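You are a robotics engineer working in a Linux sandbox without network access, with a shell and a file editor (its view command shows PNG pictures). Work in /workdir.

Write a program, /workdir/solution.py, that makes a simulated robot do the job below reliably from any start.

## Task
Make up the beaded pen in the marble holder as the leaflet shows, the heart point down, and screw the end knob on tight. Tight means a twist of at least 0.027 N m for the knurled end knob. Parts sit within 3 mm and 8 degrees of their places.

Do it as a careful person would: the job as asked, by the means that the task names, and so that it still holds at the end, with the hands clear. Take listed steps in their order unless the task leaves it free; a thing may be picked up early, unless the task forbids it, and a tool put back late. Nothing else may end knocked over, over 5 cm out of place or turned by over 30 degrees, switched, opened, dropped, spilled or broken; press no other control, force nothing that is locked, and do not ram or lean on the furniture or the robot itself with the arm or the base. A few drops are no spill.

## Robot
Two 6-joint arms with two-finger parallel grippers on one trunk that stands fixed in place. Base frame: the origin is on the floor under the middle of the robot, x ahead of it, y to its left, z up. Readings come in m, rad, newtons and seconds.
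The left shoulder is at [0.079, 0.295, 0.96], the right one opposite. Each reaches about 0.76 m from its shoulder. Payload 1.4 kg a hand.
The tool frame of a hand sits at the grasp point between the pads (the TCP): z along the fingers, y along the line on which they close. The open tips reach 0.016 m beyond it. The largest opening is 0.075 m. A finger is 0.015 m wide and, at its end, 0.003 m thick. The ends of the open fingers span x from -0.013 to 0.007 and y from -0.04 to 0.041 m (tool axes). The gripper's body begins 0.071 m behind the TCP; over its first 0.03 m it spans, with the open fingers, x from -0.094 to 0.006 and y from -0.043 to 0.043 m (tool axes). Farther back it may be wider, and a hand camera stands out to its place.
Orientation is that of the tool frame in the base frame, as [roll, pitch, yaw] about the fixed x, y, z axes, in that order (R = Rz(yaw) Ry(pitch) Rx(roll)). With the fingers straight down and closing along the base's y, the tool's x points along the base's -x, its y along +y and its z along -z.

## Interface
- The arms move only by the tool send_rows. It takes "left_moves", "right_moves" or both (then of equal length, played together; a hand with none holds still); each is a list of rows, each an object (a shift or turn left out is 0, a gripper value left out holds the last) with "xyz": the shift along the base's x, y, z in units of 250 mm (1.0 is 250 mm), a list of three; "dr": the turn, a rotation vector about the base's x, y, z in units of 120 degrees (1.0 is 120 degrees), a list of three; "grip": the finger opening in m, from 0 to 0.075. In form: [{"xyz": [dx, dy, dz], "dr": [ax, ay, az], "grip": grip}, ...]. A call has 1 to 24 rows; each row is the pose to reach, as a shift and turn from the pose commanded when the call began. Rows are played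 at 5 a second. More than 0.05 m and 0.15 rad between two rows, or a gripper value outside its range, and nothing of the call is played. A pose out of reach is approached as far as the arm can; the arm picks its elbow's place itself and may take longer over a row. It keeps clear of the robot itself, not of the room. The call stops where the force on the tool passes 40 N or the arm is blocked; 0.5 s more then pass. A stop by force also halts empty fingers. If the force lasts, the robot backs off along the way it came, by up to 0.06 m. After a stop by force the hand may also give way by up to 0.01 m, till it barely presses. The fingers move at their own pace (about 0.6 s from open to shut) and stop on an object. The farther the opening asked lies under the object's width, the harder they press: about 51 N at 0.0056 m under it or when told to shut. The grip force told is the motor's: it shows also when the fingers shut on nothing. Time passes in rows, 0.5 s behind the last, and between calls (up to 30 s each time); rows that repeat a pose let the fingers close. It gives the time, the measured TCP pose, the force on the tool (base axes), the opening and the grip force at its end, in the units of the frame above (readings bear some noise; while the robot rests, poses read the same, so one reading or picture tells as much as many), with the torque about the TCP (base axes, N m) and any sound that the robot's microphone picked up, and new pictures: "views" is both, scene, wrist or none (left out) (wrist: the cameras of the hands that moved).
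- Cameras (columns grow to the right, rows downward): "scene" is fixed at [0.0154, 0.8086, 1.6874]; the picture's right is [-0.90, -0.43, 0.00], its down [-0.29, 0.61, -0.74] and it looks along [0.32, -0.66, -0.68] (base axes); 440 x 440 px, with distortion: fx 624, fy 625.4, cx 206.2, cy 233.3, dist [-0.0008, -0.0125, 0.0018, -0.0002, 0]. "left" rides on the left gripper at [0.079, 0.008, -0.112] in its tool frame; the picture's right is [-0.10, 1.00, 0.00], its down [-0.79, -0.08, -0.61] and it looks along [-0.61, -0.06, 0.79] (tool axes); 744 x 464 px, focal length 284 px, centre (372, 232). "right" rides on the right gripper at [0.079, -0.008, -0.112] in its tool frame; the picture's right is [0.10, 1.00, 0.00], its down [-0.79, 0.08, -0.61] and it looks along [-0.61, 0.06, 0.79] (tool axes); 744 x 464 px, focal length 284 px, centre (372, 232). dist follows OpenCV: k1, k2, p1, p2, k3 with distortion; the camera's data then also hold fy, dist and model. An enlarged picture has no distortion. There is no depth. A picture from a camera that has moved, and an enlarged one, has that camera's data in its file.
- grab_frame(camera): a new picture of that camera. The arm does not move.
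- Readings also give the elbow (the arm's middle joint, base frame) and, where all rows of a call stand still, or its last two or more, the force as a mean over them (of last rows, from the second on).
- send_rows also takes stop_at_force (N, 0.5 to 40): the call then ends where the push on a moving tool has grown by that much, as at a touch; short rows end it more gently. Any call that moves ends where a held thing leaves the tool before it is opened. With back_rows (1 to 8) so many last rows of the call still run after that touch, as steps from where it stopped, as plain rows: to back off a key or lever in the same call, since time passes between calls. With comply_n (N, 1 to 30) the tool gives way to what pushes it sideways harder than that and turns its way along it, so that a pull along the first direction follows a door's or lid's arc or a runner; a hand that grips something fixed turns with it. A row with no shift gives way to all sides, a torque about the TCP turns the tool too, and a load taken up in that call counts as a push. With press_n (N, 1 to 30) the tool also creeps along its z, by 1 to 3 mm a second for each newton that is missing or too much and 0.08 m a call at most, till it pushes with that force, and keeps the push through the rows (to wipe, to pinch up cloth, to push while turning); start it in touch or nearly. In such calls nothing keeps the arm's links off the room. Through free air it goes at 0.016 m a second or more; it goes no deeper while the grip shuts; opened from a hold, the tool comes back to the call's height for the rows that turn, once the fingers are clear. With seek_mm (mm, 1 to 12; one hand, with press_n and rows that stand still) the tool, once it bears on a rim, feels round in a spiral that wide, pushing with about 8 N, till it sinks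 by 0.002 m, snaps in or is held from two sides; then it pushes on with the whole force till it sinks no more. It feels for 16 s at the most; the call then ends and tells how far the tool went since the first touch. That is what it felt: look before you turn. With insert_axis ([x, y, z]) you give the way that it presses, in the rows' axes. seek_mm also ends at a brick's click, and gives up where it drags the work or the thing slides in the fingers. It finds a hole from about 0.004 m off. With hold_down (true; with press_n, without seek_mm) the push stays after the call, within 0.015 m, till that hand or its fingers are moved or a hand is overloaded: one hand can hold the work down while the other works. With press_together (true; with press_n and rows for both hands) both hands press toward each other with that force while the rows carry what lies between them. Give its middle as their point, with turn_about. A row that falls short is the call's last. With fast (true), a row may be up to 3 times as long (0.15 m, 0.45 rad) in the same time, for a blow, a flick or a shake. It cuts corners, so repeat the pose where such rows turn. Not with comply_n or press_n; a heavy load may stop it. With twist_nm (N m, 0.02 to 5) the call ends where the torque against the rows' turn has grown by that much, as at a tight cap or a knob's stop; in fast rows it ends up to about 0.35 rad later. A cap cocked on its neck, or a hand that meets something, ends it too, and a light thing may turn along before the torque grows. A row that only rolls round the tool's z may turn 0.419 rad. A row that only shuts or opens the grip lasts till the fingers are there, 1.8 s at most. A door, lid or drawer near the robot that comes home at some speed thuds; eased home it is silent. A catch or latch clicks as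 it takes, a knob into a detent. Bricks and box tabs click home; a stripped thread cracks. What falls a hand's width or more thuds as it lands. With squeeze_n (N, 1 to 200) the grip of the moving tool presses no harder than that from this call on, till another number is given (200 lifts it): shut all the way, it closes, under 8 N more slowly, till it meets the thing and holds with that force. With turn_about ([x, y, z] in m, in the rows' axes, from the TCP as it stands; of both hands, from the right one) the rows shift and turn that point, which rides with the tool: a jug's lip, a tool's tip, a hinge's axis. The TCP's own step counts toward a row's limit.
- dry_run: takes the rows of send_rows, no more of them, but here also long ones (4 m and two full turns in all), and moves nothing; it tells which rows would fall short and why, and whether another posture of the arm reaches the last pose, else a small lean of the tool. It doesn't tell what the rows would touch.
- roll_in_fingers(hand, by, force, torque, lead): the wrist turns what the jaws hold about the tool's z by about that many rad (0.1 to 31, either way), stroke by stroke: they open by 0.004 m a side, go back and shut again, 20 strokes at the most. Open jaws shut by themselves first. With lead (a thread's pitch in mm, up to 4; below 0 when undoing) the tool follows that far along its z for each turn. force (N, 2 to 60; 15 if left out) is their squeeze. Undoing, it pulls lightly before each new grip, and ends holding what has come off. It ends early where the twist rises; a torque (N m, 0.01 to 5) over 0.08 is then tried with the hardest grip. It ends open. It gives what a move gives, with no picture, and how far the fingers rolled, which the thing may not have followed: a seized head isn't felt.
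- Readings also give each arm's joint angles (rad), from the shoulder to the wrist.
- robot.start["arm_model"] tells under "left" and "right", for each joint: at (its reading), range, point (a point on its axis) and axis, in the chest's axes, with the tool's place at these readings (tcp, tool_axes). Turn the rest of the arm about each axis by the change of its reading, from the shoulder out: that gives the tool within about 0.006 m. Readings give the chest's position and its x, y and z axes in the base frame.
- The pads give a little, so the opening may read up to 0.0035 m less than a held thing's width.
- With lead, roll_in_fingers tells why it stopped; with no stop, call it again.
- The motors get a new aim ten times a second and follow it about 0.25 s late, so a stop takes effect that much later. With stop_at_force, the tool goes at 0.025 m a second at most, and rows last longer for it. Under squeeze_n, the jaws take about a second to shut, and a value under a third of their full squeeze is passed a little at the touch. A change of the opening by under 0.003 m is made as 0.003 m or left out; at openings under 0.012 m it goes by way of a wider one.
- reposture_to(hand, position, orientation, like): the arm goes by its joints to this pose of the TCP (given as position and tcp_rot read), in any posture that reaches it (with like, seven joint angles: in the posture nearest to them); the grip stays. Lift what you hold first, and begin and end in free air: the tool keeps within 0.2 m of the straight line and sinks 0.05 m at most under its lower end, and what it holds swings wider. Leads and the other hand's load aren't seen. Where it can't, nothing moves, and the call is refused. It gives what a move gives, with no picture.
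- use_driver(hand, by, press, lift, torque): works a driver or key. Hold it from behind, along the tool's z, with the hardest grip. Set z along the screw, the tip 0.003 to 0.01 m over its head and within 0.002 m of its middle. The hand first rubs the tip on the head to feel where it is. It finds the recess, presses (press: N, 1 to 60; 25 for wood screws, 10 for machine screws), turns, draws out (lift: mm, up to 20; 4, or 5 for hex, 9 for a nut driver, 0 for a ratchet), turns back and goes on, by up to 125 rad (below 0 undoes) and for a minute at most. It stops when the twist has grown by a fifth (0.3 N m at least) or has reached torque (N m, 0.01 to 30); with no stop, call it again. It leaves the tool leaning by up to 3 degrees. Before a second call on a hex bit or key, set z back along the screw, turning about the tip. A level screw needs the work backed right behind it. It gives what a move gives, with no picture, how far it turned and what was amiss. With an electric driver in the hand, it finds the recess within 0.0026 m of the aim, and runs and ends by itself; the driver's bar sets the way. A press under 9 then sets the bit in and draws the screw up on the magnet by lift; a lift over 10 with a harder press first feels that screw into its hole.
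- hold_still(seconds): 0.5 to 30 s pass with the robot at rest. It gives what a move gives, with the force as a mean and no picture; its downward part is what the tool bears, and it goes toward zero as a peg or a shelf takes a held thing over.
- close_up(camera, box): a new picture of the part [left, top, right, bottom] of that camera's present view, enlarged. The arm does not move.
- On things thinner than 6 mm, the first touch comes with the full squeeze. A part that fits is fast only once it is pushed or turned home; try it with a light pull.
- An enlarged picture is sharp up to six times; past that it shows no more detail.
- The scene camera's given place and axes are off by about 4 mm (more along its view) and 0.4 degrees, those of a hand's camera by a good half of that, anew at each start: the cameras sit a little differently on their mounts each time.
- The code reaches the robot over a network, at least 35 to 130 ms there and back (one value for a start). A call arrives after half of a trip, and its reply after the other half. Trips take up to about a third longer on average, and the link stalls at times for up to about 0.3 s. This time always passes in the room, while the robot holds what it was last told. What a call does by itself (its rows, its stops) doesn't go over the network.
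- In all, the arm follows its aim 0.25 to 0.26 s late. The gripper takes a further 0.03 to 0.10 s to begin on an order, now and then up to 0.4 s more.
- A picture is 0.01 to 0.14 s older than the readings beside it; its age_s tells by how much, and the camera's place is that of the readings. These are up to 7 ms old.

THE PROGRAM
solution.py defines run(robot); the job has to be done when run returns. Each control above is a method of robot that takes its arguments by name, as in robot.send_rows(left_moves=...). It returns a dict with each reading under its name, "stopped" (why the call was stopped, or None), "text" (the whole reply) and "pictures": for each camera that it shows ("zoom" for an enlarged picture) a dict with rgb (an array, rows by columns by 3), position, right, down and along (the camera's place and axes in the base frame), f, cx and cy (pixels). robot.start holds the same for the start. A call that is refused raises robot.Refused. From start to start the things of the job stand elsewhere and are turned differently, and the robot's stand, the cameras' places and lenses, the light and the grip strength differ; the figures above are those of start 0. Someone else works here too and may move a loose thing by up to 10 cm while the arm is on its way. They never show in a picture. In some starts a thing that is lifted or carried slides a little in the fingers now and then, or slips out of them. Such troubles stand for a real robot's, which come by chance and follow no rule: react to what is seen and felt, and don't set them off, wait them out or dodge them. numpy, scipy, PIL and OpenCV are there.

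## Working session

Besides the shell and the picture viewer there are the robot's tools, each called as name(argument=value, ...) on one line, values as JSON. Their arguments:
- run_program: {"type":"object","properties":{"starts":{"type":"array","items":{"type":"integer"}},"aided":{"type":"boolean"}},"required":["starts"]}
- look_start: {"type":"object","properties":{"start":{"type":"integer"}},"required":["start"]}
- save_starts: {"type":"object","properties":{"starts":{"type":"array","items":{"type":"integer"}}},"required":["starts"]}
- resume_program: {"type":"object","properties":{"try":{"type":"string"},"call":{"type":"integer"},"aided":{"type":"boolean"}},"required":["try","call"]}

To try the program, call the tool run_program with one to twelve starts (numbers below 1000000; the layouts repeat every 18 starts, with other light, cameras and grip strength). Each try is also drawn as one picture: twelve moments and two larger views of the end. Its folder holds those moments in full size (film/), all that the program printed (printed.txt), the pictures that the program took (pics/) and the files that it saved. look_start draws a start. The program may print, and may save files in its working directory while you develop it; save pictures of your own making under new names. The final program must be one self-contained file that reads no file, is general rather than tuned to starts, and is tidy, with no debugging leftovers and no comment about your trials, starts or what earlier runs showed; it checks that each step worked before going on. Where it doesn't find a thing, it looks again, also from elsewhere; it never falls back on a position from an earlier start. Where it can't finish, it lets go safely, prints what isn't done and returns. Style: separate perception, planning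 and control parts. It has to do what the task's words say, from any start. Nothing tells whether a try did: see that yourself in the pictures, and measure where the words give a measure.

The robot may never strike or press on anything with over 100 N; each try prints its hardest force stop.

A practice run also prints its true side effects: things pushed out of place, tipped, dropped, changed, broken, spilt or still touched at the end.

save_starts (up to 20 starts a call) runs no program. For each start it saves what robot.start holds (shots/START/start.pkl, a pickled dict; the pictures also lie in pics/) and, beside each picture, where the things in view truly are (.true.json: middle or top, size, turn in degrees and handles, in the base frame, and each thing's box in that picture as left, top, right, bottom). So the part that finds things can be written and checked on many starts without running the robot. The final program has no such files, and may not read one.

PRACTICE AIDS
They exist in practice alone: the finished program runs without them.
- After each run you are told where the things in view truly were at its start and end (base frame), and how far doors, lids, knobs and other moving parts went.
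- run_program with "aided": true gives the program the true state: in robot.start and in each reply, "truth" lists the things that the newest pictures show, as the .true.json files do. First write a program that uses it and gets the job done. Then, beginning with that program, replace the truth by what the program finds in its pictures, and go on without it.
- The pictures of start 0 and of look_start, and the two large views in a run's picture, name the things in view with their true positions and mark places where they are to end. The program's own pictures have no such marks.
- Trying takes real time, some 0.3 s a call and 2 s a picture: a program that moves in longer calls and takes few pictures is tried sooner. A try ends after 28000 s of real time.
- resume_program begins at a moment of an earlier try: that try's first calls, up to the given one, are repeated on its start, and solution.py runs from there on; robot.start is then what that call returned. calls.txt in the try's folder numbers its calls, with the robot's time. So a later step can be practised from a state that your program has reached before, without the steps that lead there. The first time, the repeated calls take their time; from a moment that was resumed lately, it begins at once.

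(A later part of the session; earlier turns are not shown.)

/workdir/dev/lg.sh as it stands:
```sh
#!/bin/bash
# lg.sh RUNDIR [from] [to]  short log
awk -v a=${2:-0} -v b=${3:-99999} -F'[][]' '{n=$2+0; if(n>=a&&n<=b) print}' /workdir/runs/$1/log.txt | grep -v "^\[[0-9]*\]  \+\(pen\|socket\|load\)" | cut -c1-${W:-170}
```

run_program(starts=[106,109,110,111,112,113,114,115,116,117,118,119])

```text
start 106: the program ran to its end; ended at 1421 s after 650 calls; force stops 0; side effects: none; picture: runs/046_start106/film.png
truly, at the start (base frame, m): marble pen holder middle [0.544, 0.094, 0.762], turned 91.0 degrees; pen barrel middle [0.441, 0.283, 0.761], turned 117.0 degrees; purple bead middle [0.468, 0.049, 0.747], turned -52.0 degrees; gold spacer middle [0.404, 0.147, 0.744], turned -67.0 degrees; heart bead middle [0.571, -0.091, 0.75], turned 40.0 degrees; gold spacer middle [0.563, 0.163, 0.744], turned 150.0 degrees; green bead middle [0.401, -0.095, 0.747], turned 157.0 degrees; knurled end knob middle [0.593, 0.028, 0.748], turned 98.0 degrees; washi dispenser middle [0.487, -0.22, 0.78], turned -90.0 degrees; bead board middle [0.485, -0.06, 0.748], turned -90.0 degrees; pen rest middle [0.428, 0.309, 0.75], turned -63.0 degrees; leaflet middle [0.698, 0.102, 0.883], turned -89.0 degrees
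truly, at the end (base frame, m): marble pen holder middle [0.544, 0.093, 0.762], turned 90.0 degrees; pen barrel middle [0.542, 0.094, 0.827], turned -32.0 degrees; purple bead middle [0.542, 0.093, 0.843], turned -52.0 degrees; gold spacer middle [0.54, 0.094, 0.882], turned -79.0 degrees; heart bead middle [0.54, 0.094, 0.868], turned 53.0 degrees; gold spacer middle [0.541, 0.094, 0.854], turned -172.0 degrees; green bead middle [0.54, 0.094, 0.893], turned 140.0 degrees; knurled end knob middle [0.54, 0.094, 0.91], turned 105.0 degrees; pen rest middle [0.428, 0.309, 0.75], turned -63.0 degrees; purple washi roll middle [0.454, -0.523, 0.767], turned 0.0 degrees; green washi roll middle [0.454, -0.578, 0.767], turned 0.0 degrees; roll rest middle [0.455, -0.55, 0.745], turned -90.0 degrees; washi dispenser middle [0.487, -0.22, 0.78], turned -90.0 degrees; pink washi roll middle [0.544, -0.523, 0.767], turned 0.0 degrees; roll rest middle [0.545, -0.55, 0.745], turned -90.0 degrees; wooden spindle middle [0.499, -0.669, 0.76], turned 0.0 degrees
The pen is made up and its knob is tight.

start 109: the program ran to its end; ended at 1613 s after 754 calls; force stops 0; side effects: none; picture: runs/046_start109/film.png
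truly, at the start (base frame, m): marble pen holder middle [0.517, 0.097, 0.762], turned 15.0 degrees; pen barrel middle [0.489, 0.246, 0.761], turned 102.0 degrees; purple bead middle [0.566, -0.082, 0.747], turned -27.0 degrees; gold spacer middle [0.376, -0.008, 0.744], turned 122.0 degrees; heart bead middle [0.391, 0.266, 0.75], turned -131.0 degrees; gold spacer middle [0.581, -0.122, 0.744], turned -163.0 degrees; green bead middle [0.415, 0.162, 0.747], turned 51.0 degrees; knurled end knob middle [0.596, 0.056, 0.748], turned 157.0 degrees; bead board middle [0.485, -0.06, 0.748], turned -90.0 degrees; washi dispenser middle [0.487, -0.22, 0.78], turned -90.0 degrees; pen rest middle [0.483, 0.275, 0.75], turned -78.0 degrees; leaflet middle [0.704, 0.09, 0.883], turned -90.0 degrees
truly, at the end (base frame, m): marble pen holder middle [0.516, 0.097, 0.762], turned 14.0 degrees; pen barrel middle [0.516, 0.097, 0.827], turned -53.0 degrees; purple bead middle [0.516, 0.098, 0.843], turned 6.0 degrees; gold spacer middle [0.516, 0.098, 0.854], turned 119.0 degrees; heart bead middle [0.516, 0.097, 0.868], turned 150.0 degrees; gold spacer middle [0.516, 0.097, 0.882], turned -38.0 degrees; green bead middle [0.516, 0.097, 0.893], turned -5.0 degrees; knurled end knob middle [0.516, 0.098, 0.91], turned 151.0 degrees; purple washi roll middle [0.454, -0.523, 0.767], turned 0.0 degrees; green washi roll middle [0.454, -0.578, 0.767], turned 0.0 degrees; roll rest middle [0.455, -0.55, 0.745], turned -90.0 degrees; pen rest middle [0.483, 0.275, 0.75], turned -78.0 degrees; washi dispenser middle [0.487, -0.22, 0.78], turned -90.0 degrees; pink washi roll middle [0.544, -0.523, 0.767], turned 0.0 degrees; roll rest middle [0.545, -0.55, 0.745], turned -90.0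 degrees; wooden spindle middle [0.499, -0.669, 0.76], turned 0.0 degrees
Setback: the gold spacer has slipped out of the fingers
The pen is made up and its knob is tight.

start 110: the program ran to its end; ended at 2634 s after 1099 calls; force stops 0; side effects: none; picture: runs/046_start110/film.png
truly, at the start (base frame, m): marble pen holder middle [0.602, 0.073, 0.762], turned 9.0 degrees; pen barrel middle [0.571, 0.233, 0.761], turned 120.0 degrees; purple bead middle [0.443, -0.11, 0.747], turned -104.0 degrees; gold spacer middle [0.65, 0.193, 0.744], turned -88.0 degrees; heart bead middle [0.437, 0.06, 0.75], turned 12.0 degrees; gold spacer middle [0.529, -0.005, 0.744], turned 156.0 degrees; green bead middle [0.521, 0.045, 0.747], turned -62.0 degrees; knurled end knob middle [0.488, 0.111, 0.748], turned 98.0 degrees; bead board middle [0.535, -0.11, 0.748], turned -90.0 degrees; washi dispenser middle [0.537, -0.27, 0.78], turned -90.0 degrees; pen rest middle [0.556, 0.258, 0.75], turned -60.0 degrees
truly, at the end (base frame, m): marble pen holder middle [0.613, 0.04, 0.762], turned -1.0 degrees; pen barrel middle [0.612, 0.04, 0.827], turned -64.0 degrees; purple bead middle [0.612, 0.04, 0.843], turned -102.0 degrees; gold spacer middle [0.611, 0.04, 0.882], turned -107.0 degrees; heart bead middle [0.612, 0.04, 0.868], turned -43.0 degrees; gold spacer middle [0.612, 0.041, 0.854], turned 151.0 degrees; green bead middle [0.611, 0.04, 0.893], turned -71.0 degrees; knurled end knob middle [0.611, 0.04, 0.91], turned 123.0 degrees; purple washi roll middle [0.504, -0.573, 0.767], turned 0.0 degrees; washi dispenser middle [0.537, -0.27, 0.78], turned -90.0 degrees; roll rest middle [0.505, -0.6, 0.745], turned -90.0 degrees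; green washi roll middle [0.504, -0.628, 0.767], turned 0.0 degrees; pen rest middle [0.553, 0.257, 0.75], turned -58.0 degrees
Setback: the pen barrel does not show between the fingers
Setback: the right camera has no view of the work: the pen barrel does not show between the fingers
Setback: there is no room to set the pen barrel down
Setback: there is no room to set the pen barrel down
Setback: there is no room to set the pen barrel down
Setback: there is no room to set the pen barrel down
Setback: there is no room to set the pen barrel down
Setback: the pen barrel is not to be seen
The pen is made up and its knob is tight.

start 111: the program ran to its end; ended at 1461 s after 678 calls; force stops 0; side effects: none; picture: runs/046_start111/film.png
truly, at the start (base frame, m): marble pen holder middle [0.486, 0.095, 0.762], turned 9.0 degrees; pen barrel middle [0.421, 0.284, 0.761], turned 95.0 degrees; purple bead middle [0.57, -0.102, 0.747], turned 118.0 degrees; gold spacer middle [0.469, 0.174, 0.744], turned -113.0 degrees; heart bead middle [0.574, 0.023, 0.75], turned 65.0 degrees; gold spacer middle [0.398, 0.009, 0.744], turned 2.0 degrees; green bead middle [0.365, 0.039, 0.747], turned -165.0 degrees; knurled end knob middle [0.497, 0.216, 0.748], turned 128.0 degrees; washi dispenser middle [0.487, -0.22, 0.78], turned -90.0 degrees; bead board middle [0.485, -0.06, 0.748], turned -90.0 degrees; pen rest middle [0.419, 0.313, 0.75], turned -85.0 degrees
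truly, at the end (base frame, m): marble pen holder middle [0.486, 0.096, 0.762], turned 9.0 degrees; pen barrel middle [0.486, 0.096, 0.827], turned -57.0 degrees; purple bead middle [0.487, 0.096, 0.843], turned 168.0 degrees; gold spacer middle [0.486, 0.096, 0.854], turned -146.0 degrees; heart bead middle [0.486, 0.095, 0.868], turned 26.0 degrees; gold spacer middle [0.486, 0.096, 0.882], turned 4.0 degrees; green bead middle [0.487, 0.096, 0.893], turned -157.0 degrees; knurled end knob middle [0.487, 0.096, 0.91], turned 122.0 degrees; pen rest middle [0.419, 0.313, 0.75], turned -85.0 degrees; purple washi roll middle [0.454, -0.523, 0.767], turned 0.0 degrees; green washi roll middle [0.454, -0.578, 0.767], turned 0.0 degrees; roll rest middle [0.455, -0.55, 0.745], turned -90.0 degrees; washi dispenser middle [0.487, -0.22, 0.78], turned -90.0 degrees; pink washi roll middle [0.544, -0.523, 0.767], turned 0.0 degrees; roll rest middle [0.545, -0.55, 0.745], turned -90.0 degrees; wooden spindle middle [0.499, -0.669, 0.76], turned 0.0 degrees
Setback: the pen is not where it stood
The pen is made up and its knob is tight.

start 112: the program ran to its end; ended at 1754 s after 782 calls; force stops 0; side effects: none; picture: runs/046_start112/film.png
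truly, at the start (base frame, m): marble pen holder middle [0.41, 0.158, 0.762], turned -180.0 degrees; pen barrel middle [0.56, 0.12, 0.761], turned 82.0 degrees; purple bead middle [0.461, -0.018, 0.747], turned -145.0 degrees; gold spacer middle [0.457, -0.122, 0.754], turned 150.0 degrees; heart bead middle [0.386, -0.187, 0.75], turned 38.0 degrees; gold spacer middle [0.566, -0.204, 0.744], turned 33.0 degrees; green bead middle [0.504, 0.004, 0.747], turned -23.0 degrees; knurled end knob middle [0.551, 0.003, 0.748], turned -42.0 degrees; purple washi roll middle [0.454, -0.623, 0.767], turned 0.0 degrees; pen rest middle [0.564, 0.149, 0.75], turned -98.0 degrees; washi dispenser middle [0.487, -0.32, 0.78], turned -90.0 degrees; roll rest middle [0.455, -0.65, 0.745], turned -90.0 degrees; green washi roll middle [0.454, -0.678, 0.767], turned 0.0 degrees; bead board middle [0.483, -0.137, 0.748], turned -90.0 degrees; pink washi roll middle [0.544, -0.623, 0.767], turned 0.0 degrees; leaflet middle [0.685, 0.027, 0.883], turned -91.0 degrees
truly, at the end (base frame, m): marble pen holder middle [0.409, 0.158, 0.762], turned 177.0 degrees; pen barrel middle [0.409, 0.158, 0.827], turned -9.0 degrees; purple bead middle [0.409, 0.158, 0.843], turned 178.0 degrees; gold spacer middle [0.409, 0.158, 0.854], turned -174.0 degrees; heart bead middle [0.409, 0.158, 0.868], turned 38.0 degrees; gold spacer middle [0.409, 0.158, 0.882], turned -120.0 degrees; green bead middle [0.409, 0.158, 0.893], turned -99.0 degrees; knurled end knob middle [0.409, 0.158, 0.91], turned -42.0 degrees; washi dispenser middle [0.487, -0.32, 0.78], turned -90.0 degrees; purple washi roll middle [0.454, -0.623, 0.767], turned 0.0 degrees; roll rest middle [0.455, -0.65, 0.745],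 turned -90.0 degrees; green washi roll middle [0.454, -0.678, 0.767], turned 0.0 degrees; bead board middle [0.483, -0.137, 0.748], turned -90.0 degrees
Setback: the left arm did not get through: stopped in row 3 (left hand): the held thing left the tool; the commanded pose is now the measured one
Setback: the gold spacer is not where it lay
The pen is made up and its knob is tight.

start 113: the program ran to its end; ended at 1958 s after 941 calls; force stops 0; side effects: none; picture: runs/046_start113/film.png
truly, at the start (base frame, m): marble pen holder middle [0.56, 0.133, 0.762], turned -148.0 degrees; pen barrel middle [0.542, 0.291, 0.761], turned 109.0 degrees; purple bead middle [0.454, 0.002, 0.747], turned -22.0 degrees; gold spacer middle [0.438, 0.06, 0.744], turned 157.0 degrees; heart bead middle [0.61, 0.27, 0.75], turned 80.0 degrees; gold spacer middle [0.458, 0.245, 0.744], turned 17.0 degrees; green bead middle [0.636, 0.032, 0.747], turned -23.0 degrees; knurled end knob middle [0.459, 0.135, 0.748], turned 33.0 degrees; pen rest middle [0.532, 0.319, 0.75], turned -71.0 degrees; bead board middle [0.535, -0.01, 0.748], turned -90.0 degrees; washi dispenser middle [0.537, -0.17, 0.78], turned -90.0 degrees; leaflet middle [0.754, 0.14, 0.883], turned -90.0 degrees
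truly, at the end (base frame, m): marble pen holder middle [0.617, 0.126, 0.762], turned -149.0 degrees; pen barrel middle [0.616, 0.126, 0.827], turned 85.0 degrees; purple bead middle [0.616, 0.126, 0.843], turned -8.0 degrees; gold spacer middle [0.616, 0.126, 0.854], turned 157.0 degrees; heart bead middle [0.616, 0.126, 0.868], turned 60.0 degrees; gold spacer middle [0.615, 0.126, 0.882], turned -8.0 degrees; green bead middle [0.616, 0.127, 0.893], turned -56.0 degrees; knurled end knob middle [0.616, 0.126, 0.91], turned 56.0 degrees; purple washi roll middle [0.504, -0.473, 0.767], turned 0.0 degrees; green washi roll middle [0.504, -0.528, 0.767], turned 0.0 degrees; roll rest middle [0.505, -0.5, 0.745], turned -90.0 degrees; pen rest middle [0.532, 0.319, 0.75], turned -71.0 degrees; pink washi roll middle [0.594, -0.473, 0.767], turned 0.0 degrees
Setback: the pen is not where it stood
Setback: the pen is not where it stood
Setback: the pen is not where it stood
The pen is made up and its knob is tight.

start 114: the program ran to its end; ended at 1579 s after 712 calls; force stops 0; side effects: none; picture: runs/046_start114/film.png
truly, at the start (base frame, m): marble pen holder middle [0.503, 0.097, 0.762], turned 177.0 degrees; pen barrel middle [0.503, 0.236, 0.761], turned 70.0 degrees; purple bead middle [0.439, -0.073, 0.757], turned 126.0 degrees; gold spacer middle [0.453, -0.016, 0.754], turned -155.0 degrees; heart bead middle [0.419, 0.327, 0.75], turned -40.0 degrees; gold spacer middle [0.544, -0.021, 0.744], turned 28.0 degrees; green bead middle [0.386, 0.084, 0.747], turned 104.0 degrees; knurled end knob middle [0.414, 0.037, 0.748], turned -47.0 degrees; purple washi roll middle [0.454, -0.523, 0.767], turned 0.0 degrees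; pen rest middle [0.513, 0.264, 0.75], turned -110.0 degrees; green washi roll middle [0.454, -0.578, 0.767], turned 0.0 degrees; roll rest middle [0.455, -0.55, 0.745], turned -90.0 degrees; pink washi roll middle [0.544, -0.523, 0.767], turned 0.0 degrees; washi dispenser middle [0.487, -0.22, 0.78], turned -90.0 degrees; roll rest middle [0.545, -0.55, 0.745], turned -90.0 degrees; leaflet middle [0.674, 0.141, 0.883], turned -82.0 degrees
truly, at the end (base frame, m): marble pen holder middle [0.503, 0.097, 0.762], turned 176.0 degrees; pen barrel middle [0.503, 0.097, 0.827], turned -70.0 degrees; purple bead middle [0.503, 0.098, 0.843], turned 109.0 degrees; gold spacer middle [0.503, 0.097, 0.854], turned -135.0 degrees; heart bead middle [0.503, 0.097, 0.868], turned -28.0 degrees; gold spacer middle [0.503, 0.098, 0.882], turned 40.0 degrees; green bead middle [0.503, 0.098, 0.893], turned 109.0 degrees; knurled end knob middle [0.503, 0.098, 0.91], turned -37.0 degrees; purple washi roll middle [0.454, -0.523, 0.767], turned 0.0 degrees; green washi roll middle [0.454, -0.578, 0.767], turned 0.0 degrees; roll rest middle [0.455, -0.55, 0.745], turned -90.0 degrees; pen rest middle [0.513, 0.264, 0.75], turned -110.0 degrees; washi dispenser middle [0.487, -0.22, 0.78], turned -90.0 degrees; pink washi roll middle [0.544, -0.523, 0.767], turned 0.0 degrees; roll rest middle [0.545, -0.55, 0.745], turned -90.0 degrees; wooden spindle middle [0.499, -0.669, 0.76], turned 0.0 degrees
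Setback: the pen is not where it stood
The pen is made up and its knob is tight.

start 115: the program ran to its end; ended at 2021 s after 873 calls; force stops 0; side effects: none; picture: runs/046_start115/film.png
truly, at the start (base frame, m): marble pen holder middle [0.546, -0.025, 0.762], turned -69.0 degrees; pen barrel middle [0.537, 0.163, 0.761], turned 125.0 degrees; purple bead middle [0.425, -0.029, 0.747], turned 131.0 degrees; gold spacer middle [0.424, 0.044, 0.744], turned 38.0 degrees; heart bead middle [0.366, -0.129, 0.75], turned 56.0 degrees; gold spacer middle [0.48, 0.062, 0.744], turned 120.0 degrees; green bead middle [0.568, -0.18, 0.747], turned 85.0 degrees; knurled end knob middle [0.515, -0.156, 0.747], turned -78.0 degrees; bead board middle [0.457, -0.169, 0.748], turned -80.0 degrees; washi dispenser middle [0.487, -0.32, 0.78], turned -90.0 degrees; pen rest middle [0.521, 0.187, 0.75], turned -55.0 degrees
truly, at the end (base frame, m): marble pen holder middle [0.546, -0.025, 0.762], turned -69.0 degrees; pen barrel middle [0.544, -0.026, 0.827], turned -69.0 degrees; purple bead middle [0.543, -0.026, 0.843], turned -94.0 degrees; gold spacer middle [0.543, -0.026, 0.882], turned 18.0 degrees; heart bead middle [0.542, -0.026, 0.868], turned 29.0 degrees; gold spacer middle [0.543, -0.026, 0.854], turned 96.0 degrees; green bead middle [0.542, -0.027, 0.893], turned 111.0 degrees; knurled end knob middle [0.515, -0.156, 0.747], turned -78.0 degrees; washi dispenser middle [0.487, -0.32, 0.78], turned -90.0 degrees; purple washi roll middle [0.454, -0.623, 0.767], turned 0.0 degrees; bead board middle [0.457, -0.169, 0.748], turned -80.0 degrees; roll rest middle [0.455, -0.65, 0.745], turned -90.0 degrees; green washi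 roll middle [0.454, -0.678, 0.767], turned 0.0 degrees; pen rest middle [0.521, 0.187, 0.75], turned -55.0 degrees
Setback: the purple bead is not where it lay
Setback: the green bead has slipped out of the fingers
Setback: the green bead is not to be seen
Setback: the green bead is not to be seen
Setback: the green bead is not to be seen
Setback: the green bead is not to be seen
Setback: the green bead is not to be seen
Setback: the green bead is not to be seen
Setback: the green bead is not to be seen
Setback: the green bead is not to be seen
Setback: the green bead is not to be seen
Setback: the green bead is not to be seen
Setback: the green bead is not to be seen
Setback: the green bead is not to be seen
Not done: the green bead is not in place; the end knob is not in place; the knob is not tight

start 116: the program ran to its end; ended at 1445 s after 654 calls; force stops 0; side effects: none; picture: runs/046_start116/film.png
truly, at the start (base frame, m): marble pen holder middle [0.521, 0.175, 0.762], turned 93.0 degrees; pen barrel middle [0.519, 0.352, 0.761], turned 94.0 degrees; purple bead middle [0.397, -0.06, 0.747], turned 52.0 degrees; gold spacer middle [0.405, -0.01, 0.744], turned 88.0 degrees; heart bead middle [0.398, 0.244, 0.75], turned -94.0 degrees; gold spacer middle [0.507, 0.082, 0.754], turned -28.0 degrees; green bead middle [0.407, 0.065, 0.747], turned 42.0 degrees; knurled end knob middle [0.402, 0.137, 0.748], turned -38.0 degrees; washi dispenser middle [0.487, -0.12, 0.78], turned -90.0 degrees; bead board middle [0.499, 0.035, 0.748], turned -101.0 degrees; pen rest middle [0.517, 0.381, 0.75], turned -86.0 degrees; leaflet middle [0.681, 0.213, 0.883], turned -88.0 degrees
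truly, at the end (base frame, m): marble pen holder middle [0.521, 0.175, 0.762], turned 93.0 degrees; pen barrel middle [0.521, 0.174, 0.827], turned -33.0 degrees; purple bead middle [0.52, 0.174, 0.843], turned 59.0 degrees; gold spacer middle [0.52, 0.174, 0.882], turned 102.0 degrees; heart bead middle [0.52, 0.174, 0.868], turned -23.0 degrees; gold spacer middle [0.52, 0.175, 0.854], turned -21.0 degrees; green bead middle [0.52, 0.175, 0.893], turned 45.0 degrees; knurled end knob middle [0.52, 0.174, 0.91], turned -14.0 degrees; purple washi roll middle [0.454, -0.423, 0.767], turned 0.0 degrees; green washi roll middle [0.454, -0.478, 0.767], turned 0.0 degrees; roll rest middle [0.455, -0.45, 0.745], turned -90.0 degrees; pen rest middle [0.519, 0.381, 0.75], turned -85.0 degrees; pink washi roll middle [0.544, -0.423, 0.767], turned 0.0 degrees; wooden spindle middle [0.499, -0.569, 0.76], turned 0.0 degrees; roll rest middle [0.545, -0.45, 0.745], turned -90.0 degrees; spindle rest middle [0.5, -0.575, 0.745], turned -90.0 degrees
The pen is made up and its knob is tight.

start 117: the program ran to its end; ended at 1586 s after 720 calls; force stops 0; side effects: none; picture: runs/046_start117/film.png
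truly, at the start (base frame, m): marble pen holder middle [0.509, 0.066, 0.762], turned 141.0 degrees; pen barrel middle [0.339, 0.14, 0.761], turned 133.0 degrees; purple bead middle [0.573, 0.068, 0.747], turned -142.0 degrees; gold spacer middle [0.378, 0.031, 0.744], turned -130.0 degrees; heart bead middle [0.492, -0.085, 0.75], turned 64.0 degrees; gold spacer middle [0.389, 0.19, 0.744], turned -96.0 degrees; green bead middle [0.446, -0.004, 0.747], turned 1.0 degrees; knurled end knob middle [0.657, -0.009, 0.748], turned 171.0 degrees; pen rest middle [0.32, 0.161, 0.75], turned -47.0 degrees; leaflet middle [0.625, 0.23, 0.883], turned -45.0 degrees; bead board middle [0.598, -0.053, 0.748], turned -45.0 degrees
truly, at the end (base frame, m): marble pen holder middle [0.509, 0.066, 0.762], turned 141.0 degrees; pen barrel middle [0.507, 0.066, 0.827], turned -41.0 degrees; purple bead middle [0.507, 0.066, 0.843], turned 100.0 degrees; gold spacer middle [0.506, 0.066, 0.854], turned -125.0 degrees; heart bead middle [0.506, 0.065, 0.868], turned 23.0 degrees; gold spacer middle [0.505, 0.065, 0.882], turned -134.0 degrees; green bead middle [0.505, 0.065, 0.893], turned 0.0 degrees; knurled end knob middle [0.505, 0.064, 0.91], turned 178.0 degrees; pen rest middle [0.32, 0.161, 0.75], turned -47.0 degrees; leaflet middle [0.625, 0.23, 0.883], turned -45.0 degrees
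The pen is made up and its knob is tight.

start 118: the program ran to its end; ended at 1592 s after 726 calls; force stops 0; side effects: none; picture: runs/046_start118/film.png
truly, at the start (base frame, m): marble pen holder middle [0.32, 0.158, 0.762], turned -162.0 degrees; pen barrel middle [0.431, 0.23, 0.761], turned 113.0 degrees; purple bead middle [0.551, -0.088, 0.747], turned -9.0 degrees; gold spacer middle [0.337, -0.189, 0.744], turned 173.0 degrees; heart bead middle [0.529, -0.021, 0.75], turned -63.0 degrees; gold spacer middle [0.518, 0.125, 0.744], turned 61.0 degrees; green bead middle [0.429, 0.098, 0.747], turned 115.0 degrees; knurled end knob middle [0.517, -0.214, 0.748], turned 79.0 degrees; pen rest middle [0.419, 0.257, 0.75], turned -67.0 degrees; bead board middle [0.435, -0.11, 0.748], turned -90.0 degrees; washi dispenser middle [0.437, -0.27, 0.78], turned -90.0 degrees; leaflet middle [0.654, 0.04, 0.883], turned -90.0 degrees
truly, at the end (base frame, m): marble pen holder middle [0.32, 0.158, 0.762], turned -162.0 degrees; pen barrel middle [0.32, 0.158, 0.827], turned -108.0 degrees; purple bead middle [0.321, 0.158, 0.843], turned 41.0 degrees; gold spacer middle [0.32, 0.158, 0.854], turned -171.0 degrees; heart bead middle [0.32, 0.158, 0.868], turned -45.0 degrees; gold spacer middle [0.32, 0.158, 0.882], turned 27.0 degrees; green bead middle [0.32, 0.158, 0.893], turned 117.0 degrees; knurled end knob middle [0.32, 0.158, 0.91], turned -153.0 degrees; purple washi roll middle [0.404, -0.573, 0.767], turned 0.0 degrees; washi dispenser middle [0.437, -0.27, 0.78], turned -90.0 degrees; pen rest middle [0.419, 0.257, 0.75], turned -67.0 degrees; roll rest middle [0.405, -0.6, 0.745], turned -90.0 degrees; green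 washi roll middle [0.404, -0.628, 0.767], turned 0.0 degrees; pink washi roll middle [0.494, -0.573, 0.767], turned 0.0 degrees; roll rest middle [0.495, -0.6, 0.745], turned -90.0 degrees; bead board middle [0.435, -0.11, 0.748], turned -90.0 degrees
Setback: the end knob is not where it lay
The pen is made up and its knob is tight.

start 119: the program ran to its end; ended at 1464 s after 686 calls; force stops 0; side effects: none; picture: runs/046_start119/film.png
truly, at the start (base frame, m): marble pen holder middle [0.543, -0.018, 0.762], turned 121.0 degrees; pen barrel middle [0.509, 0.14, 0.761], turned 61.0 degrees; purple bead middle [0.46, -0.103, 0.757], turned -21.0 degrees; gold spacer middle [0.439, 0.144, 0.744], turned 14.0 degrees; heart bead middle [0.413, 0.035, 0.75], turned -108.0 degrees; gold spacer middle [0.51, -0.185, 0.754], turned -74.0 degrees; green bead middle [0.402, 0.122, 0.747], turned -85.0 degrees; knurled end knob middle [0.401, -0.142, 0.748], turned -70.0 degrees; pen rest middle [0.523, 0.166, 0.75], turned -119.0 degrees; bead board middle [0.485, -0.16, 0.748], turned -90.0 degrees; washi dispenser middle [0.487, -0.32, 0.78], turned -90.0 degrees; leaflet middle [0.702, 0.001, 0.883], turned -91.0 degrees
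truly, at the end (base frame, m): marble pen holder middle [0.542, -0.02, 0.762], turned 116.0 degrees; pen barrel middle [0.542, -0.02, 0.827], turned -70.0 degrees; purple bead middle [0.542, -0.02, 0.843], turned -79.0 degrees; gold spacer middle [0.541, -0.02, 0.882], turned -8.0 degrees; heart bead middle [0.541, -0.02, 0.868], turned -166.0 degrees; gold spacer middle [0.541, -0.02, 0.854], turned 19.0 degrees; green bead middle [0.541, -0.02, 0.893], turned -114.0 degrees; knurled end knob middle [0.542, -0.02, 0.91], turned -72.0 degrees; washi dispenser middle [0.487, -0.32, 0.78], turned -90.0 degrees; purple washi roll middle [0.454, -0.623, 0.767], turned 0.0 degrees; roll rest middle [0.455, -0.65, 0.745], turned -90.0 degrees; bead board middle [0.485, -0.16, 0.748], turned -90.0 degrees; green washi roll middle [0.454, -0.678, 0.767], turned 0.0 degrees
The pen is made up and its knob is tight.
```

```bash
cd /workdir; cp dev/wrapper.py solution.py; cat solution.py; tail -3 runs/046_start115/calls.txt; ls runs/046_start115 runs/046_start115/pics | head -20
```

```text
import sys
sys.path.insert(0,'/workdir/dev')
import devrun
def run(robot):
    devrun.go(robot,setbacks=8)
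871 2013.4 s close_up
872 2019.5 s send_rows
873 2020.8 s send_rows
runs/046_start115:
calls.txt
film
film.png
pics
printed.txt
solution.py

runs/046_start115/pics:
000_left.json
000_left.png
000_right.json
000_right.png
000_scene.json
000_scene.png
005_left.json
005_left.png
006_zoom.json
006_zoom.png
009_left.json
```

run_program(starts=[106,110,111,112,114,115,117], aided=true)

```text
start 106: the program ran to its end; ended at 1446 s after 713 calls; force stops 0; side effects: none; picture: runs/047_start106/film.png
truly, at the start (base frame, m): marble pen holder middle [0.544, 0.094, 0.762], turned 91.0 degrees; pen barrel middle [0.441, 0.283, 0.761], turned 117.0 degrees; purple bead middle [0.468, 0.049, 0.747], turned -52.0 degrees; gold spacer middle [0.404, 0.147, 0.744], turned -67.0 degrees; heart bead middle [0.571, -0.091, 0.75], turned 40.0 degrees; gold spacer middle [0.563, 0.163, 0.744], turned 150.0 degrees; green bead middle [0.401, -0.095, 0.747], turned 157.0 degrees; knurled end knob middle [0.593, 0.028, 0.748], turned 98.0 degrees; washi dispenser middle [0.487, -0.22, 0.78], turned -90.0 degrees; bead board middle [0.485, -0.06, 0.748], turned -90.0 degrees; pen rest middle [0.428, 0.309, 0.75], turned -63.0 degrees; leaflet middle [0.698, 0.102, 0.883], turned -89.0 degrees
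truly, at the end (base frame, m): marble pen holder middle [0.544, 0.094, 0.762], turned 90.0 degrees; pen barrel middle [0.544, 0.093, 0.827], turned -34.0 degrees; purple bead middle [0.544, 0.092, 0.843], turned -54.0 degrees; gold spacer middle [0.543, 0.092, 0.882], turned -66.0 degrees; heart bead middle [0.543, 0.092, 0.868], turned 54.0 degrees; gold spacer middle [0.543, 0.093, 0.854], turned -173.0 degrees; green bead middle [0.544, 0.092, 0.893], turned 165.0 degrees; knurled end knob middle [0.543, 0.092, 0.91], turned 74.0 degrees; pen rest middle [0.428, 0.309, 0.75], turned -63.0 degrees; purple washi roll middle [0.454, -0.523, 0.767], turned 0.0 degrees; green washi roll middle [0.454, -0.578, 0.767], turned 0.0 degrees; roll rest middle [0.455, -0.55, 0.745], turned -90.0 degrees; washi dispenser middle [0.487, -0.22, 0.78], turned -90.0 degrees; pink washi roll middle [0.544, -0.523, 0.767], turned 0.0 degrees; roll rest middle [0.545, -0.55, 0.745], turned -90.0 degrees; wooden spindle middle [0.499, -0.669, 0.76], turned 0.0 degrees
The pen is made up and its knob is tight.

start 110: the program ran to its end; ended at 1073 s after 425 calls; force stops 0; side effects: bp barrel is still touched; picture: runs/047_start110/film.png
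truly, at the start (base frame, m): marble pen holder middle [0.602, 0.073, 0.762], turned 9.0 degrees; pen barrel middle [0.571, 0.233, 0.761], turned 120.0 degrees; purple bead middle [0.443, -0.11, 0.747], turned -104.0 degrees; gold spacer middle [0.65, 0.193, 0.744], turned -88.0 degrees; heart bead middle [0.437, 0.06, 0.75], turned 12.0 degrees; gold spacer middle [0.529, -0.005, 0.744], turned 156.0 degrees; green bead middle [0.521, 0.045, 0.747], turned -62.0 degrees; knurled end knob middle [0.488, 0.111, 0.748], turned 98.0 degrees; bead board middle [0.535, -0.11, 0.748], turned -90.0 degrees; washi dispenser middle [0.537, -0.27, 0.78], turned -90.0 degrees; pen rest middle [0.556, 0.258, 0.75], turned -60.0 degrees
truly, at the end (base frame, m): marble pen holder middle [0.613, 0.065, 0.762], turned 8.0 degrees; pen barrel middle [0.221, 0.4, 0.975], turned -52.0 degrees; purple bead middle [0.443, -0.11, 0.747], turned -104.0 degrees; gold spacer middle [0.65, 0.193, 0.744], turned -88.0 degrees; heart bead middle [0.437, 0.06, 0.75], turned 12.0 degrees; gold spacer middle [0.529, -0.005, 0.744], turned 156.0 degrees; green bead middle [0.521, 0.045, 0.747], turned -62.0 degrees; knurled end knob middle [0.488, 0.111, 0.748], turned 98.0 degrees; purple washi roll middle [0.504, -0.573, 0.767], turned 0.0 degrees; washi dispenser middle [0.537, -0.27, 0.78], turned -90.0 degrees; roll rest middle [0.505, -0.6, 0.745], turned -90.0 degrees; green washi roll middle [0.504, -0.628, 0.767], turned 0.0 degrees; pen rest middle [0.555, 0.258, 0.75], turned -59.0 degrees
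Setback: the right camera has no view of the work: the pen barrel does not show between the fingers
Setback: the pen barrel does not show between the fingers
Setback: there is no room to set the pen barrel down
Setback: there is no room to set the pen barrel down
Setback: there is no room to set the pen barrel down
Setback: there is no room to set the pen barrel down
Setback: there is no room to set the pen barrel down
Setback: there is no room to set the pen barrel down
Setback: there is no room to set the pen barrel down
Not done: the pen barrel is not in place; the purple bead is not in place; the gold spacer is not in place; the heart bead is not in place; the gold spacer is not in place; the green bead is not in place; the end knob is not in place; the knob is not tight

start 111: the program ran to its end; ended at 1348 s after 648 calls; force stops 0; side effects: none; picture: runs/047_start111/film.png
truly, at the start (base frame, m): marble pen holder middle [0.486, 0.095, 0.762], turned 9.0 degrees; pen barrel middle [0.421, 0.284, 0.761], turned 95.0 degrees; purple bead middle [0.57, -0.102, 0.747], turned 118.0 degrees; gold spacer middle [0.469, 0.174, 0.744], turned -113.0 degrees; heart bead middle [0.574, 0.023, 0.75], turned 65.0 degrees; gold spacer middle [0.398, 0.009, 0.744], turned 2.0 degrees; green bead middle [0.365, 0.039, 0.747], turned -165.0 degrees; knurled end knob middle [0.497, 0.216, 0.748], turned 128.0 degrees; washi dispenser middle [0.487, -0.22, 0.78], turned -90.0 degrees; bead board middle [0.485, -0.06, 0.748], turned -90.0 degrees; pen rest middle [0.419, 0.313, 0.75], turned -85.0 degrees
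truly, at the end (base frame, m): marble pen holder middle [0.486, 0.095, 0.762], turned 9.0 degrees; pen barrel middle [0.486, 0.096, 0.827], turned -55.0 degrees; purple bead middle [0.486, 0.096, 0.843], turned 168.0 degrees; gold spacer middle [0.486, 0.096, 0.854], turned -149.0 degrees; heart bead middle [0.485, 0.096, 0.868], turned 31.0 degrees; gold spacer middle [0.486, 0.097, 0.882], turned 8.0 degrees; green bead middle [0.485, 0.097, 0.893], turned -150.0 degrees; knurled end knob middle [0.486, 0.097, 0.91], turned 124.0 degrees; pen rest middle [0.419, 0.313, 0.75], turned -85.0 degrees; purple washi roll middle [0.454, -0.523, 0.767], turned 0.0 degrees; green washi roll middle [0.454, -0.578, 0.767], turned 0.0 degrees; roll rest middle [0.455, -0.55, 0.745], turned -90.0 degrees; washi dispenser middle [0.487, -0.22, 0.78], turned -90.0 degrees; pink washi roll middle [0.544, -0.523, 0.767], turned 0.0 degrees; roll rest middle [0.545, -0.55, 0.745], turned -90.0 degrees; wooden spindle middle [0.499, -0.669, 0.76], turned 0.0 degrees
The pen is made up and its knob is tight.

start 112: the program ran to its end; ended at 1497 s after 729 calls; force stops 0; side effects: none; picture: runs/047_start112/film.png
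truly, at the start (base frame, m): marble pen holder middle [0.41, 0.158, 0.762], turned -180.0 degrees; pen barrel middle [0.56, 0.12, 0.761], turned 82.0 degrees; purple bead middle [0.461, -0.018, 0.747], turned -145.0 degrees; gold spacer middle [0.457, -0.122, 0.754], turned 150.0 degrees; heart bead middle [0.386, -0.187, 0.75], turned 38.0 degrees; gold spacer middle [0.566, -0.204, 0.744], turned 33.0 degrees; green bead middle [0.504, 0.004, 0.747], turned -23.0 degrees; knurled end knob middle [0.551, 0.003, 0.748], turned -42.0 degrees; purple washi roll middle [0.454, -0.623, 0.767], turned 0.0 degrees; pen rest middle [0.564, 0.149, 0.75], turned -98.0 degrees; washi dispenser middle [0.487, -0.32, 0.78], turned -90.0 degrees; roll rest middle [0.455, -0.65, 0.745], turned -90.0 degrees; green washi roll middle [0.454, -0.678, 0.767], turned 0.0 degrees; bead board middle [0.483, -0.137, 0.748], turned -90.0 degrees; pink washi roll middle [0.544, -0.623, 0.767], turned 0.0 degrees; leaflet middle [0.685, 0.027, 0.883], turned -91.0 degrees
truly, at the end (base frame, m): marble pen holder middle [0.41, 0.158, 0.762], turned 179.0 degrees; pen barrel middle [0.41, 0.158, 0.827], turned -8.0 degrees; purple bead middle [0.41, 0.158, 0.843], turned -149.0 degrees; gold spacer middle [0.409, 0.158, 0.854], turned -172.0 degrees; heart bead middle [0.41, 0.158, 0.868], turned 39.0 degrees; gold spacer middle [0.41, 0.158, 0.882], turned 134.0 degrees; green bead middle [0.41, 0.158, 0.893], turned -7.0 degrees; knurled end knob middle [0.41, 0.158, 0.91], turned -31.0 degrees; washi dispenser middle [0.487, -0.32, 0.78], turned -90.0 degrees; purple washi roll middle [0.454, -0.623, 0.767], turned 0.0 degrees; roll rest middle [0.455, -0.65, 0.745], turned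 -90.0 degrees; green washi roll middle [0.454, -0.678, 0.767], turned 0.0 degrees; bead board middle [0.483, -0.137, 0.748], turned -90.0 degrees; pink washi roll middle [0.544, -0.623, 0.767], turned 0.0 degrees
Setback: the gold spacer does not show between the fingers
The pen is made up and its knob is tight.

start 114: the program ran to its end; ended at 1603 s after 732 calls; force stops 0; side effects: none; picture: runs/047_start114/film.png
truly, at the start (base frame, m): marble pen holder middle [0.503, 0.097, 0.762], turned 177.0 degrees; pen barrel middle [0.503, 0.236, 0.761], turned 70.0 degrees; purple bead middle [0.439, -0.073, 0.757], turned 126.0 degrees; gold spacer middle [0.453, -0.016, 0.754], turned -155.0 degrees; heart bead middle [0.419, 0.327, 0.75], turned -40.0 degrees; gold spacer middle [0.544, -0.021, 0.744], turned 28.0 degrees; green bead middle [0.386, 0.084, 0.747], turned 104.0 degrees; knurled end knob middle [0.414, 0.037, 0.748], turned -47.0 degrees; purple washi roll middle [0.454, -0.523, 0.767], turned 0.0 degrees; pen rest middle [0.513, 0.264, 0.75], turned -110.0 degrees; green washi roll middle [0.454, -0.578, 0.767], turned 0.0 degrees; roll rest middle [0.455, -0.55, 0.745], turned -90.0 degrees; pink washi roll middle [0.544, -0.523, 0.767], turned 0.0 degrees; washi dispenser middle [0.487, -0.22, 0.78], turned -90.0 degrees; roll rest middle [0.545, -0.55, 0.745], turned -90.0 degrees; leaflet middle [0.674, 0.141, 0.883], turned -82.0 degrees
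truly, at the end (base frame, m): marble pen holder middle [0.503, 0.097, 0.762], turned 176.0 degrees; pen barrel middle [0.503, 0.097, 0.827], turned -130.0 degrees; purple bead middle [0.502, 0.097, 0.843], turned 47.0 degrees; gold spacer middle [0.503, 0.097, 0.854], turned 154.0 degrees; heart bead middle [0.502, 0.097, 0.868], turned -89.0 degrees; gold spacer middle [0.502, 0.097, 0.882], turned -22.0 degrees; green bead middle [0.503, 0.098, 0.893], turned 74.0 degrees; knurled end knob middle [0.503, 0.097, 0.91], turned -62.0 degrees; purple washi roll middle [0.454, -0.523, 0.767], turned 0.0 degrees; green washi roll middle [0.454, -0.578, 0.767], turned 0.0 degrees; roll rest middle [0.455, -0.55, 0.745], turned -90.0 degrees; pen rest middle [0.513, 0.264, 0.75], turned -110.0 degrees; washi dispenser middle [0.487, -0.22, 0.78], turned -90.0 degrees; pink washi roll middle [0.544, -0.523, 0.767], turned 0.0 degrees; roll rest middle [0.545, -0.55, 0.745], turned -90.0 degrees; wooden spindle middle [0.499, -0.669, 0.76], turned 0.0 degrees
Setback: the fingers have not got the green bead properly
The pen is made up and its knob is tight.

start 115: the program ran to its end; ended at 1435 s after 687 calls; force stops 0; side effects: none; picture: runs/047_start115/film.png
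truly, at the start (base frame, m): marble pen holder middle [0.546, -0.025, 0.762], turned -69.0 degrees; pen barrel middle [0.537, 0.163, 0.761], turned 125.0 degrees; purple bead middle [0.425, -0.029, 0.747], turned 131.0 degrees; gold spacer middle [0.424, 0.044, 0.744], turned 38.0 degrees; heart bead middle [0.366, -0.129, 0.75], turned 56.0 degrees; gold spacer middle [0.48, 0.062, 0.744], turned 120.0 degrees; green bead middle [0.568, -0.18, 0.747], turned 85.0 degrees; knurled end knob middle [0.515, -0.156, 0.747], turned -78.0 degrees; bead board middle [0.457, -0.169, 0.748], turned -80.0 degrees; washi dispenser middle [0.487, -0.32, 0.78], turned -90.0 degrees; pen rest middle [0.521, 0.187, 0.75], turned -55.0 degrees
truly, at the end (base frame, m): marble pen holder middle [0.546, -0.026, 0.762], turned -72.0 degrees; pen barrel middle [0.545, -0.026, 0.827], turned -75.0 degrees; purple bead middle [0.545, -0.025, 0.843], turned 123.0 degrees; gold spacer middle [0.545, -0.025, 0.882], turned -1.0 degrees; heart bead middle [0.545, -0.026, 0.868], turned 19.0 degrees; gold spacer middle [0.545, -0.026, 0.854], turned 113.0 degrees; green bead middle [0.544, -0.026, 0.893], turned 79.0 degrees; knurled end knob middle [0.544, -0.025, 0.91], turned -78.0 degrees; washi dispenser middle [0.487, -0.32, 0.78], turned -90.0 degrees; purple washi roll middle [0.454, -0.623, 0.767], turned 0.0 degrees; bead board middle [0.456, -0.17, 0.748], turned -80.0 degrees; roll rest middle [0.455, -0.65, 0.745], turned -90.0 degrees; green washi roll middle [0.454, -0.678, 0.767], turned 0.0 degrees; pen rest middle [0.521, 0.187, 0.75], turned -55.0 degrees
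The pen is made up and its knob is tight.

start 117: the program ran to its end; ended at 1464 s after 701 calls; force stops 0; side effects: none; picture: runs/047_start117/film.png
truly, at the start (base frame, m): marble pen holder middle [0.509, 0.066, 0.762], turned 141.0 degrees; pen barrel middle [0.339, 0.14, 0.761], turned 133.0 degrees; purple bead middle [0.573, 0.068, 0.747], turned -142.0 degrees; gold spacer middle [0.378, 0.031, 0.744], turned -130.0 degrees; heart bead middle [0.492, -0.085, 0.75], turned 64.0 degrees; gold spacer middle [0.389, 0.19, 0.744], turned -96.0 degrees; green bead middle [0.446, -0.004, 0.747], turned 1.0 degrees; knurled end knob middle [0.657, -0.009, 0.748], turned 171.0 degrees; pen rest middle [0.32, 0.161, 0.75], turned -47.0 degrees; leaflet middle [0.625, 0.23, 0.883], turned -45.0 degrees; bead board middle [0.598, -0.053, 0.748], turned -45.0 degrees
truly, at the end (base frame, m): marble pen holder middle [0.509, 0.066, 0.762], turned 141.0 degrees; pen barrel middle [0.508, 0.066, 0.827], turned -44.0 degrees; purple bead middle [0.508, 0.066, 0.843], turned -119.0 degrees; gold spacer middle [0.508, 0.066, 0.854], turned -119.0 degrees; heart bead middle [0.508, 0.066, 0.868], turned 31.0 degrees; gold spacer middle [0.508, 0.066, 0.882], turned -127.0 degrees; green bead middle [0.508, 0.066, 0.893], turned -2.0 degrees; knurled end knob middle [0.508, 0.066, 0.91], turned 175.0 degrees; pen rest middle [0.32, 0.161, 0.75], turned -47.0 degrees; leaflet middle [0.625, 0.23, 0.883], turned -45.0 degrees
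The pen is made up and its knob is tight.
```

```bash
cd /workdir; W=230 dev/lg.sh 047_start110 | head -70; grep -v "mount" runs/047_start110/log.txt | grep "load \[\|socket" | cut -c1-220
```

```text
[24] mount left [(([ 0.6, -0.7, 0.5]), 0.92), (([ 0.6, -0.7, 0.6]), 0.98), (([ 0.5, -0.7, 0.5]), 0.41), (([ 0.6, -0.8, 0.6]), 0.98), (([ 0.6, -0.7, 0.7]), 0.82)]
[48] mount right [(([ 1.2, -0.7, -3. ]), 0.99), (([ 1.2, -0.7, -2.8]), 0.86), (([ 1.3, -0.7, -2.7]), 0.76), (([ 1.2, -0.6, -2.9]), 0.85), (([ 1.2, -0.6, -2.9]), 0.9)]
[50] calib 0.21
[50] scene table 731.0 holder [592. 72. 775.] pen False walls 1 blocks 11 [('pen', 546, 258, 753), ('pen', 678, 118, 753), ('pur', 434, -112, 743), ('gre', 512, 44, 738), ('hea', 426, 58, 743), ('hea', 558, 236, 753), ('end', 478,
[61] identify [59, 61] green bead [512. 44. 738.] -> green bead [511.  43.2 740.2] ax[0. 0.] yaw0 T-off [-10.  -1.8 -6.8] yaw -62 tilt 0 [1, 1]
[69] identify [66, 69] end knob [522. -6. 733.] -> gold spacer [517.1 -7.1 736.8] ax[0. 0.] yaw0 T-off [-11.9 -2.1 -7.2] yaw 156 tilt 0 [0.9, 0.99]
[69] ---- step 0 real 148s cpu 31s
[75] identify [73, 75] pen barrel [546. 258. 753.] -> pen barrel [531.9 285. 752.5] axlying 119/0 yaw119 T-off [-39.1 52.  -8.5] yaw 120 tilt 90 [0.74, 0.83]
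[75] PICK pen barrel l yaw 119 tilt-24 lean 29 hold 65 w10 o22 gz-2.1 c1.14
[83]  relocate [73, 75, 83] [ 1.3 -0.3 -0.7] pen barrel [533.3 284.8 751.8] axlying 119/0 yaw-136 T-off [-37.7 51.8 -9.2] yaw 120 tilt 90 [0.74, 0.79, 0.59]
[91]  shut 25 9.6 at [552.2 264.7 762.6]
[92] picked opening 9.6
[92] ---- step 0 real 171s cpu 34s
[99] SETBACK the pen barrel does not show between the fingers
[103] SETBACK the pen barrel does not show between the fingers
[106] SETBACK the pen barrel does not show between the fingers
[109] SETBACK the pen barrel does not show between the fingers
[113] SETBACK the pen barrel does not show between the fingers
[113] SETBACK the right camera has no view of the work: the pen barrel does not show between the fingers
[149] scene table 731.0 holder [594. 72. 775.] pen False walls 1 blocks 11 [('pen', 676, 120, 753), ('pen', 490, -284, 753), ('pur', 434, -112, 743), ('gre', 512, 44, 738), ('hea', 426, 58, 743), ('hea', 490, -294, 753), ('end', 4
[154] ---- step 0 real 276s cpu 50s
[154] ---- step 0 real 276s cpu 50s
[161] SETBACK the pen barrel does not show between the fingers
[164]  => across, along [33.8 27.9]
[164]  watcher dist 408.3 elev 19.0 az diff 51.2 worker yaw 38.3
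[168] SETBACK the pen barrel does not show between the fingers
[205] scene table 731.0 holder [604. 64. 775.] pen False walls 1 blocks 11 [('pen', 490, -284, 753), ('pen', 424, 58, 753), ('pur', 434, -112, 743), ('gre', 512, 44, 738), ('hea', 426, 58, 743), ('hea', 490, -292, 753), ('end', 47
[210] ---- step 0 real 375s cpu 64s
[210] PUT DOWN None
[212] SETBACK there is no room to set the pen barrel down
[245] scene table 731.0 holder [604. 64. 775.] pen False walls 1 blocks 11 [('pen', 676, 120, 753), ('pen', 490, -284, 753), ('pur', 434, -112, 743), ('gre', 512, 44, 738), ('hea', 426, 58, 743), ('hea', 488, -294, 753), ('end', 4
[250] ---- step 0 real 440s cpu 75s
[250] PUT DOWN None
[252] SETBACK there is no room to set the pen barrel down
[290] scene table 731.0 holder [604. 64. 775.] pen False walls 1 blocks 11 [('pen', 488, -280, 753), ('pen', 418, 56, 753), ('pur', 434, -112, 743), ('gre', 512, 44, 738), ('hea', 426, 58, 743), ('hea', 488, -294, 753), ('end', 47
[295] ---- step 0 real 506s cpu 85s
[295] PUT DOWN None
[297] SETBACK there is no room to set the pen barrel down
[330] scene table 731.0 holder [604. 64. 775.] pen False walls 1 blocks 11 [('pen', 490, -284, 753), ('pen', 426, 60, 753), ('pur', 434, -112, 743), ('gre', 512, 44, 738), ('hea', 426, 58, 743), ('hea', 490, -294, 753), ('end', 48
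[336] ---- step 0 real 567s cpu 94s
[336] PUT DOWN None
[338] SETBACK there is no room to set the pen barrel down
[374] scene table 731.0 holder [608. 66. 771.] pen False walls 1 blocks 11 [('pen', 212, -460, 753), ('pen', 488, -282, 753), ('pur', 434, -112, 743), ('gre', 512, 44, 738), ('hea', 426, 58, 743), ('hea', 488, -294, 753), ('end', 
[379] ---- step 0 real 636s cpu 104s
[379] PUT DOWN None
[381] SETBACK there is no room to set the pen barrel down
[419] scene table 731.0 holder [608. 66. 771.] pen False walls 1 blocks 11 [('pen', 488, -282, 753), ('pen', 214, -450, 738), ('pur', 434, -112, 743), ('gre', 512, 44, 738), ('hea', 426, 58, 743), ('hea', 488, -294, 753), ('end', 
[424] ---- step 0 real 710s cpu 115s
[424] PUT DOWN None
[425] SETBACK there is no room to set the pen barrel down
[425] PUT DOWN None
[425] SETBACK there is no room to set the pen barrel down
[425] END real 713s cpu 115s
[57]  socket [54, 57] (([593.4, 70.5, 774.4]), ([ 1.4, -1.5, -0.6]), (9)) [([0.602, 0.073, 0.762], 9)]
[154]  socket [152, 154] (([590.6, 71.4, 776. ]), ([-3.4, -0.6, 1. ]), (7)) [([0.603, 0.073, 0.762], 9)]
[164]  load [163, 164] off [-29.4  0.2 -0. ] pen barrel [582.3 91.5 883.2] ax[ 8.5 -3.7] yaw9 T-off [-0.7 -6.5 51.2] yaw 9 tilt 166 F0.21 [0.53, 0.4] 9 [-0.2 0.4 1. ]
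[164]  socket [163, 164] (([591.4, 69.8, 777.3]), ([ 0.7, -1.5, 1.3]), (8)) [([0.603, 0.073, 0.762], 9)]
[210]  socket [208, 210] (([601.1, 63.3, 776.3]), ([-2.9, -0.7, 1.3]), (6)) [([0.613, 0.065, 0.762], 8)]
[250]  socket [248, 250] (([602.7, 63.1, 774.4]), ([-1.3, -0.9, -0.6]), (7)) [([0.613, 0.065, 0.762], 8)]
[295]  socket [293, 295] (([602. , 63.5, 775.6]), ([-2. , -0.5, 0.6]), (5)) [([0.613, 0.065, 0.762], 8)]
[336]  socket [333, 336] (([601. , 62.6, 775.3]), ([-3. , -1.4, 0.3]), (7)) [([0.613, 0.065, 0.762], 8)]
[379]  socket [377, 379] (([602.1, 63.4, 774.8]), ([-5.9, -2.6, 3.8]), (7)) [([0.613, 0.065, 0.762], 8)]
[424]  socket [422, 424] (([602.8, 63.5, 774.4]), ([-5.2, -2.5, 3.4]), (9)) [([0.613, 0.065, 0.762], 8)]
```

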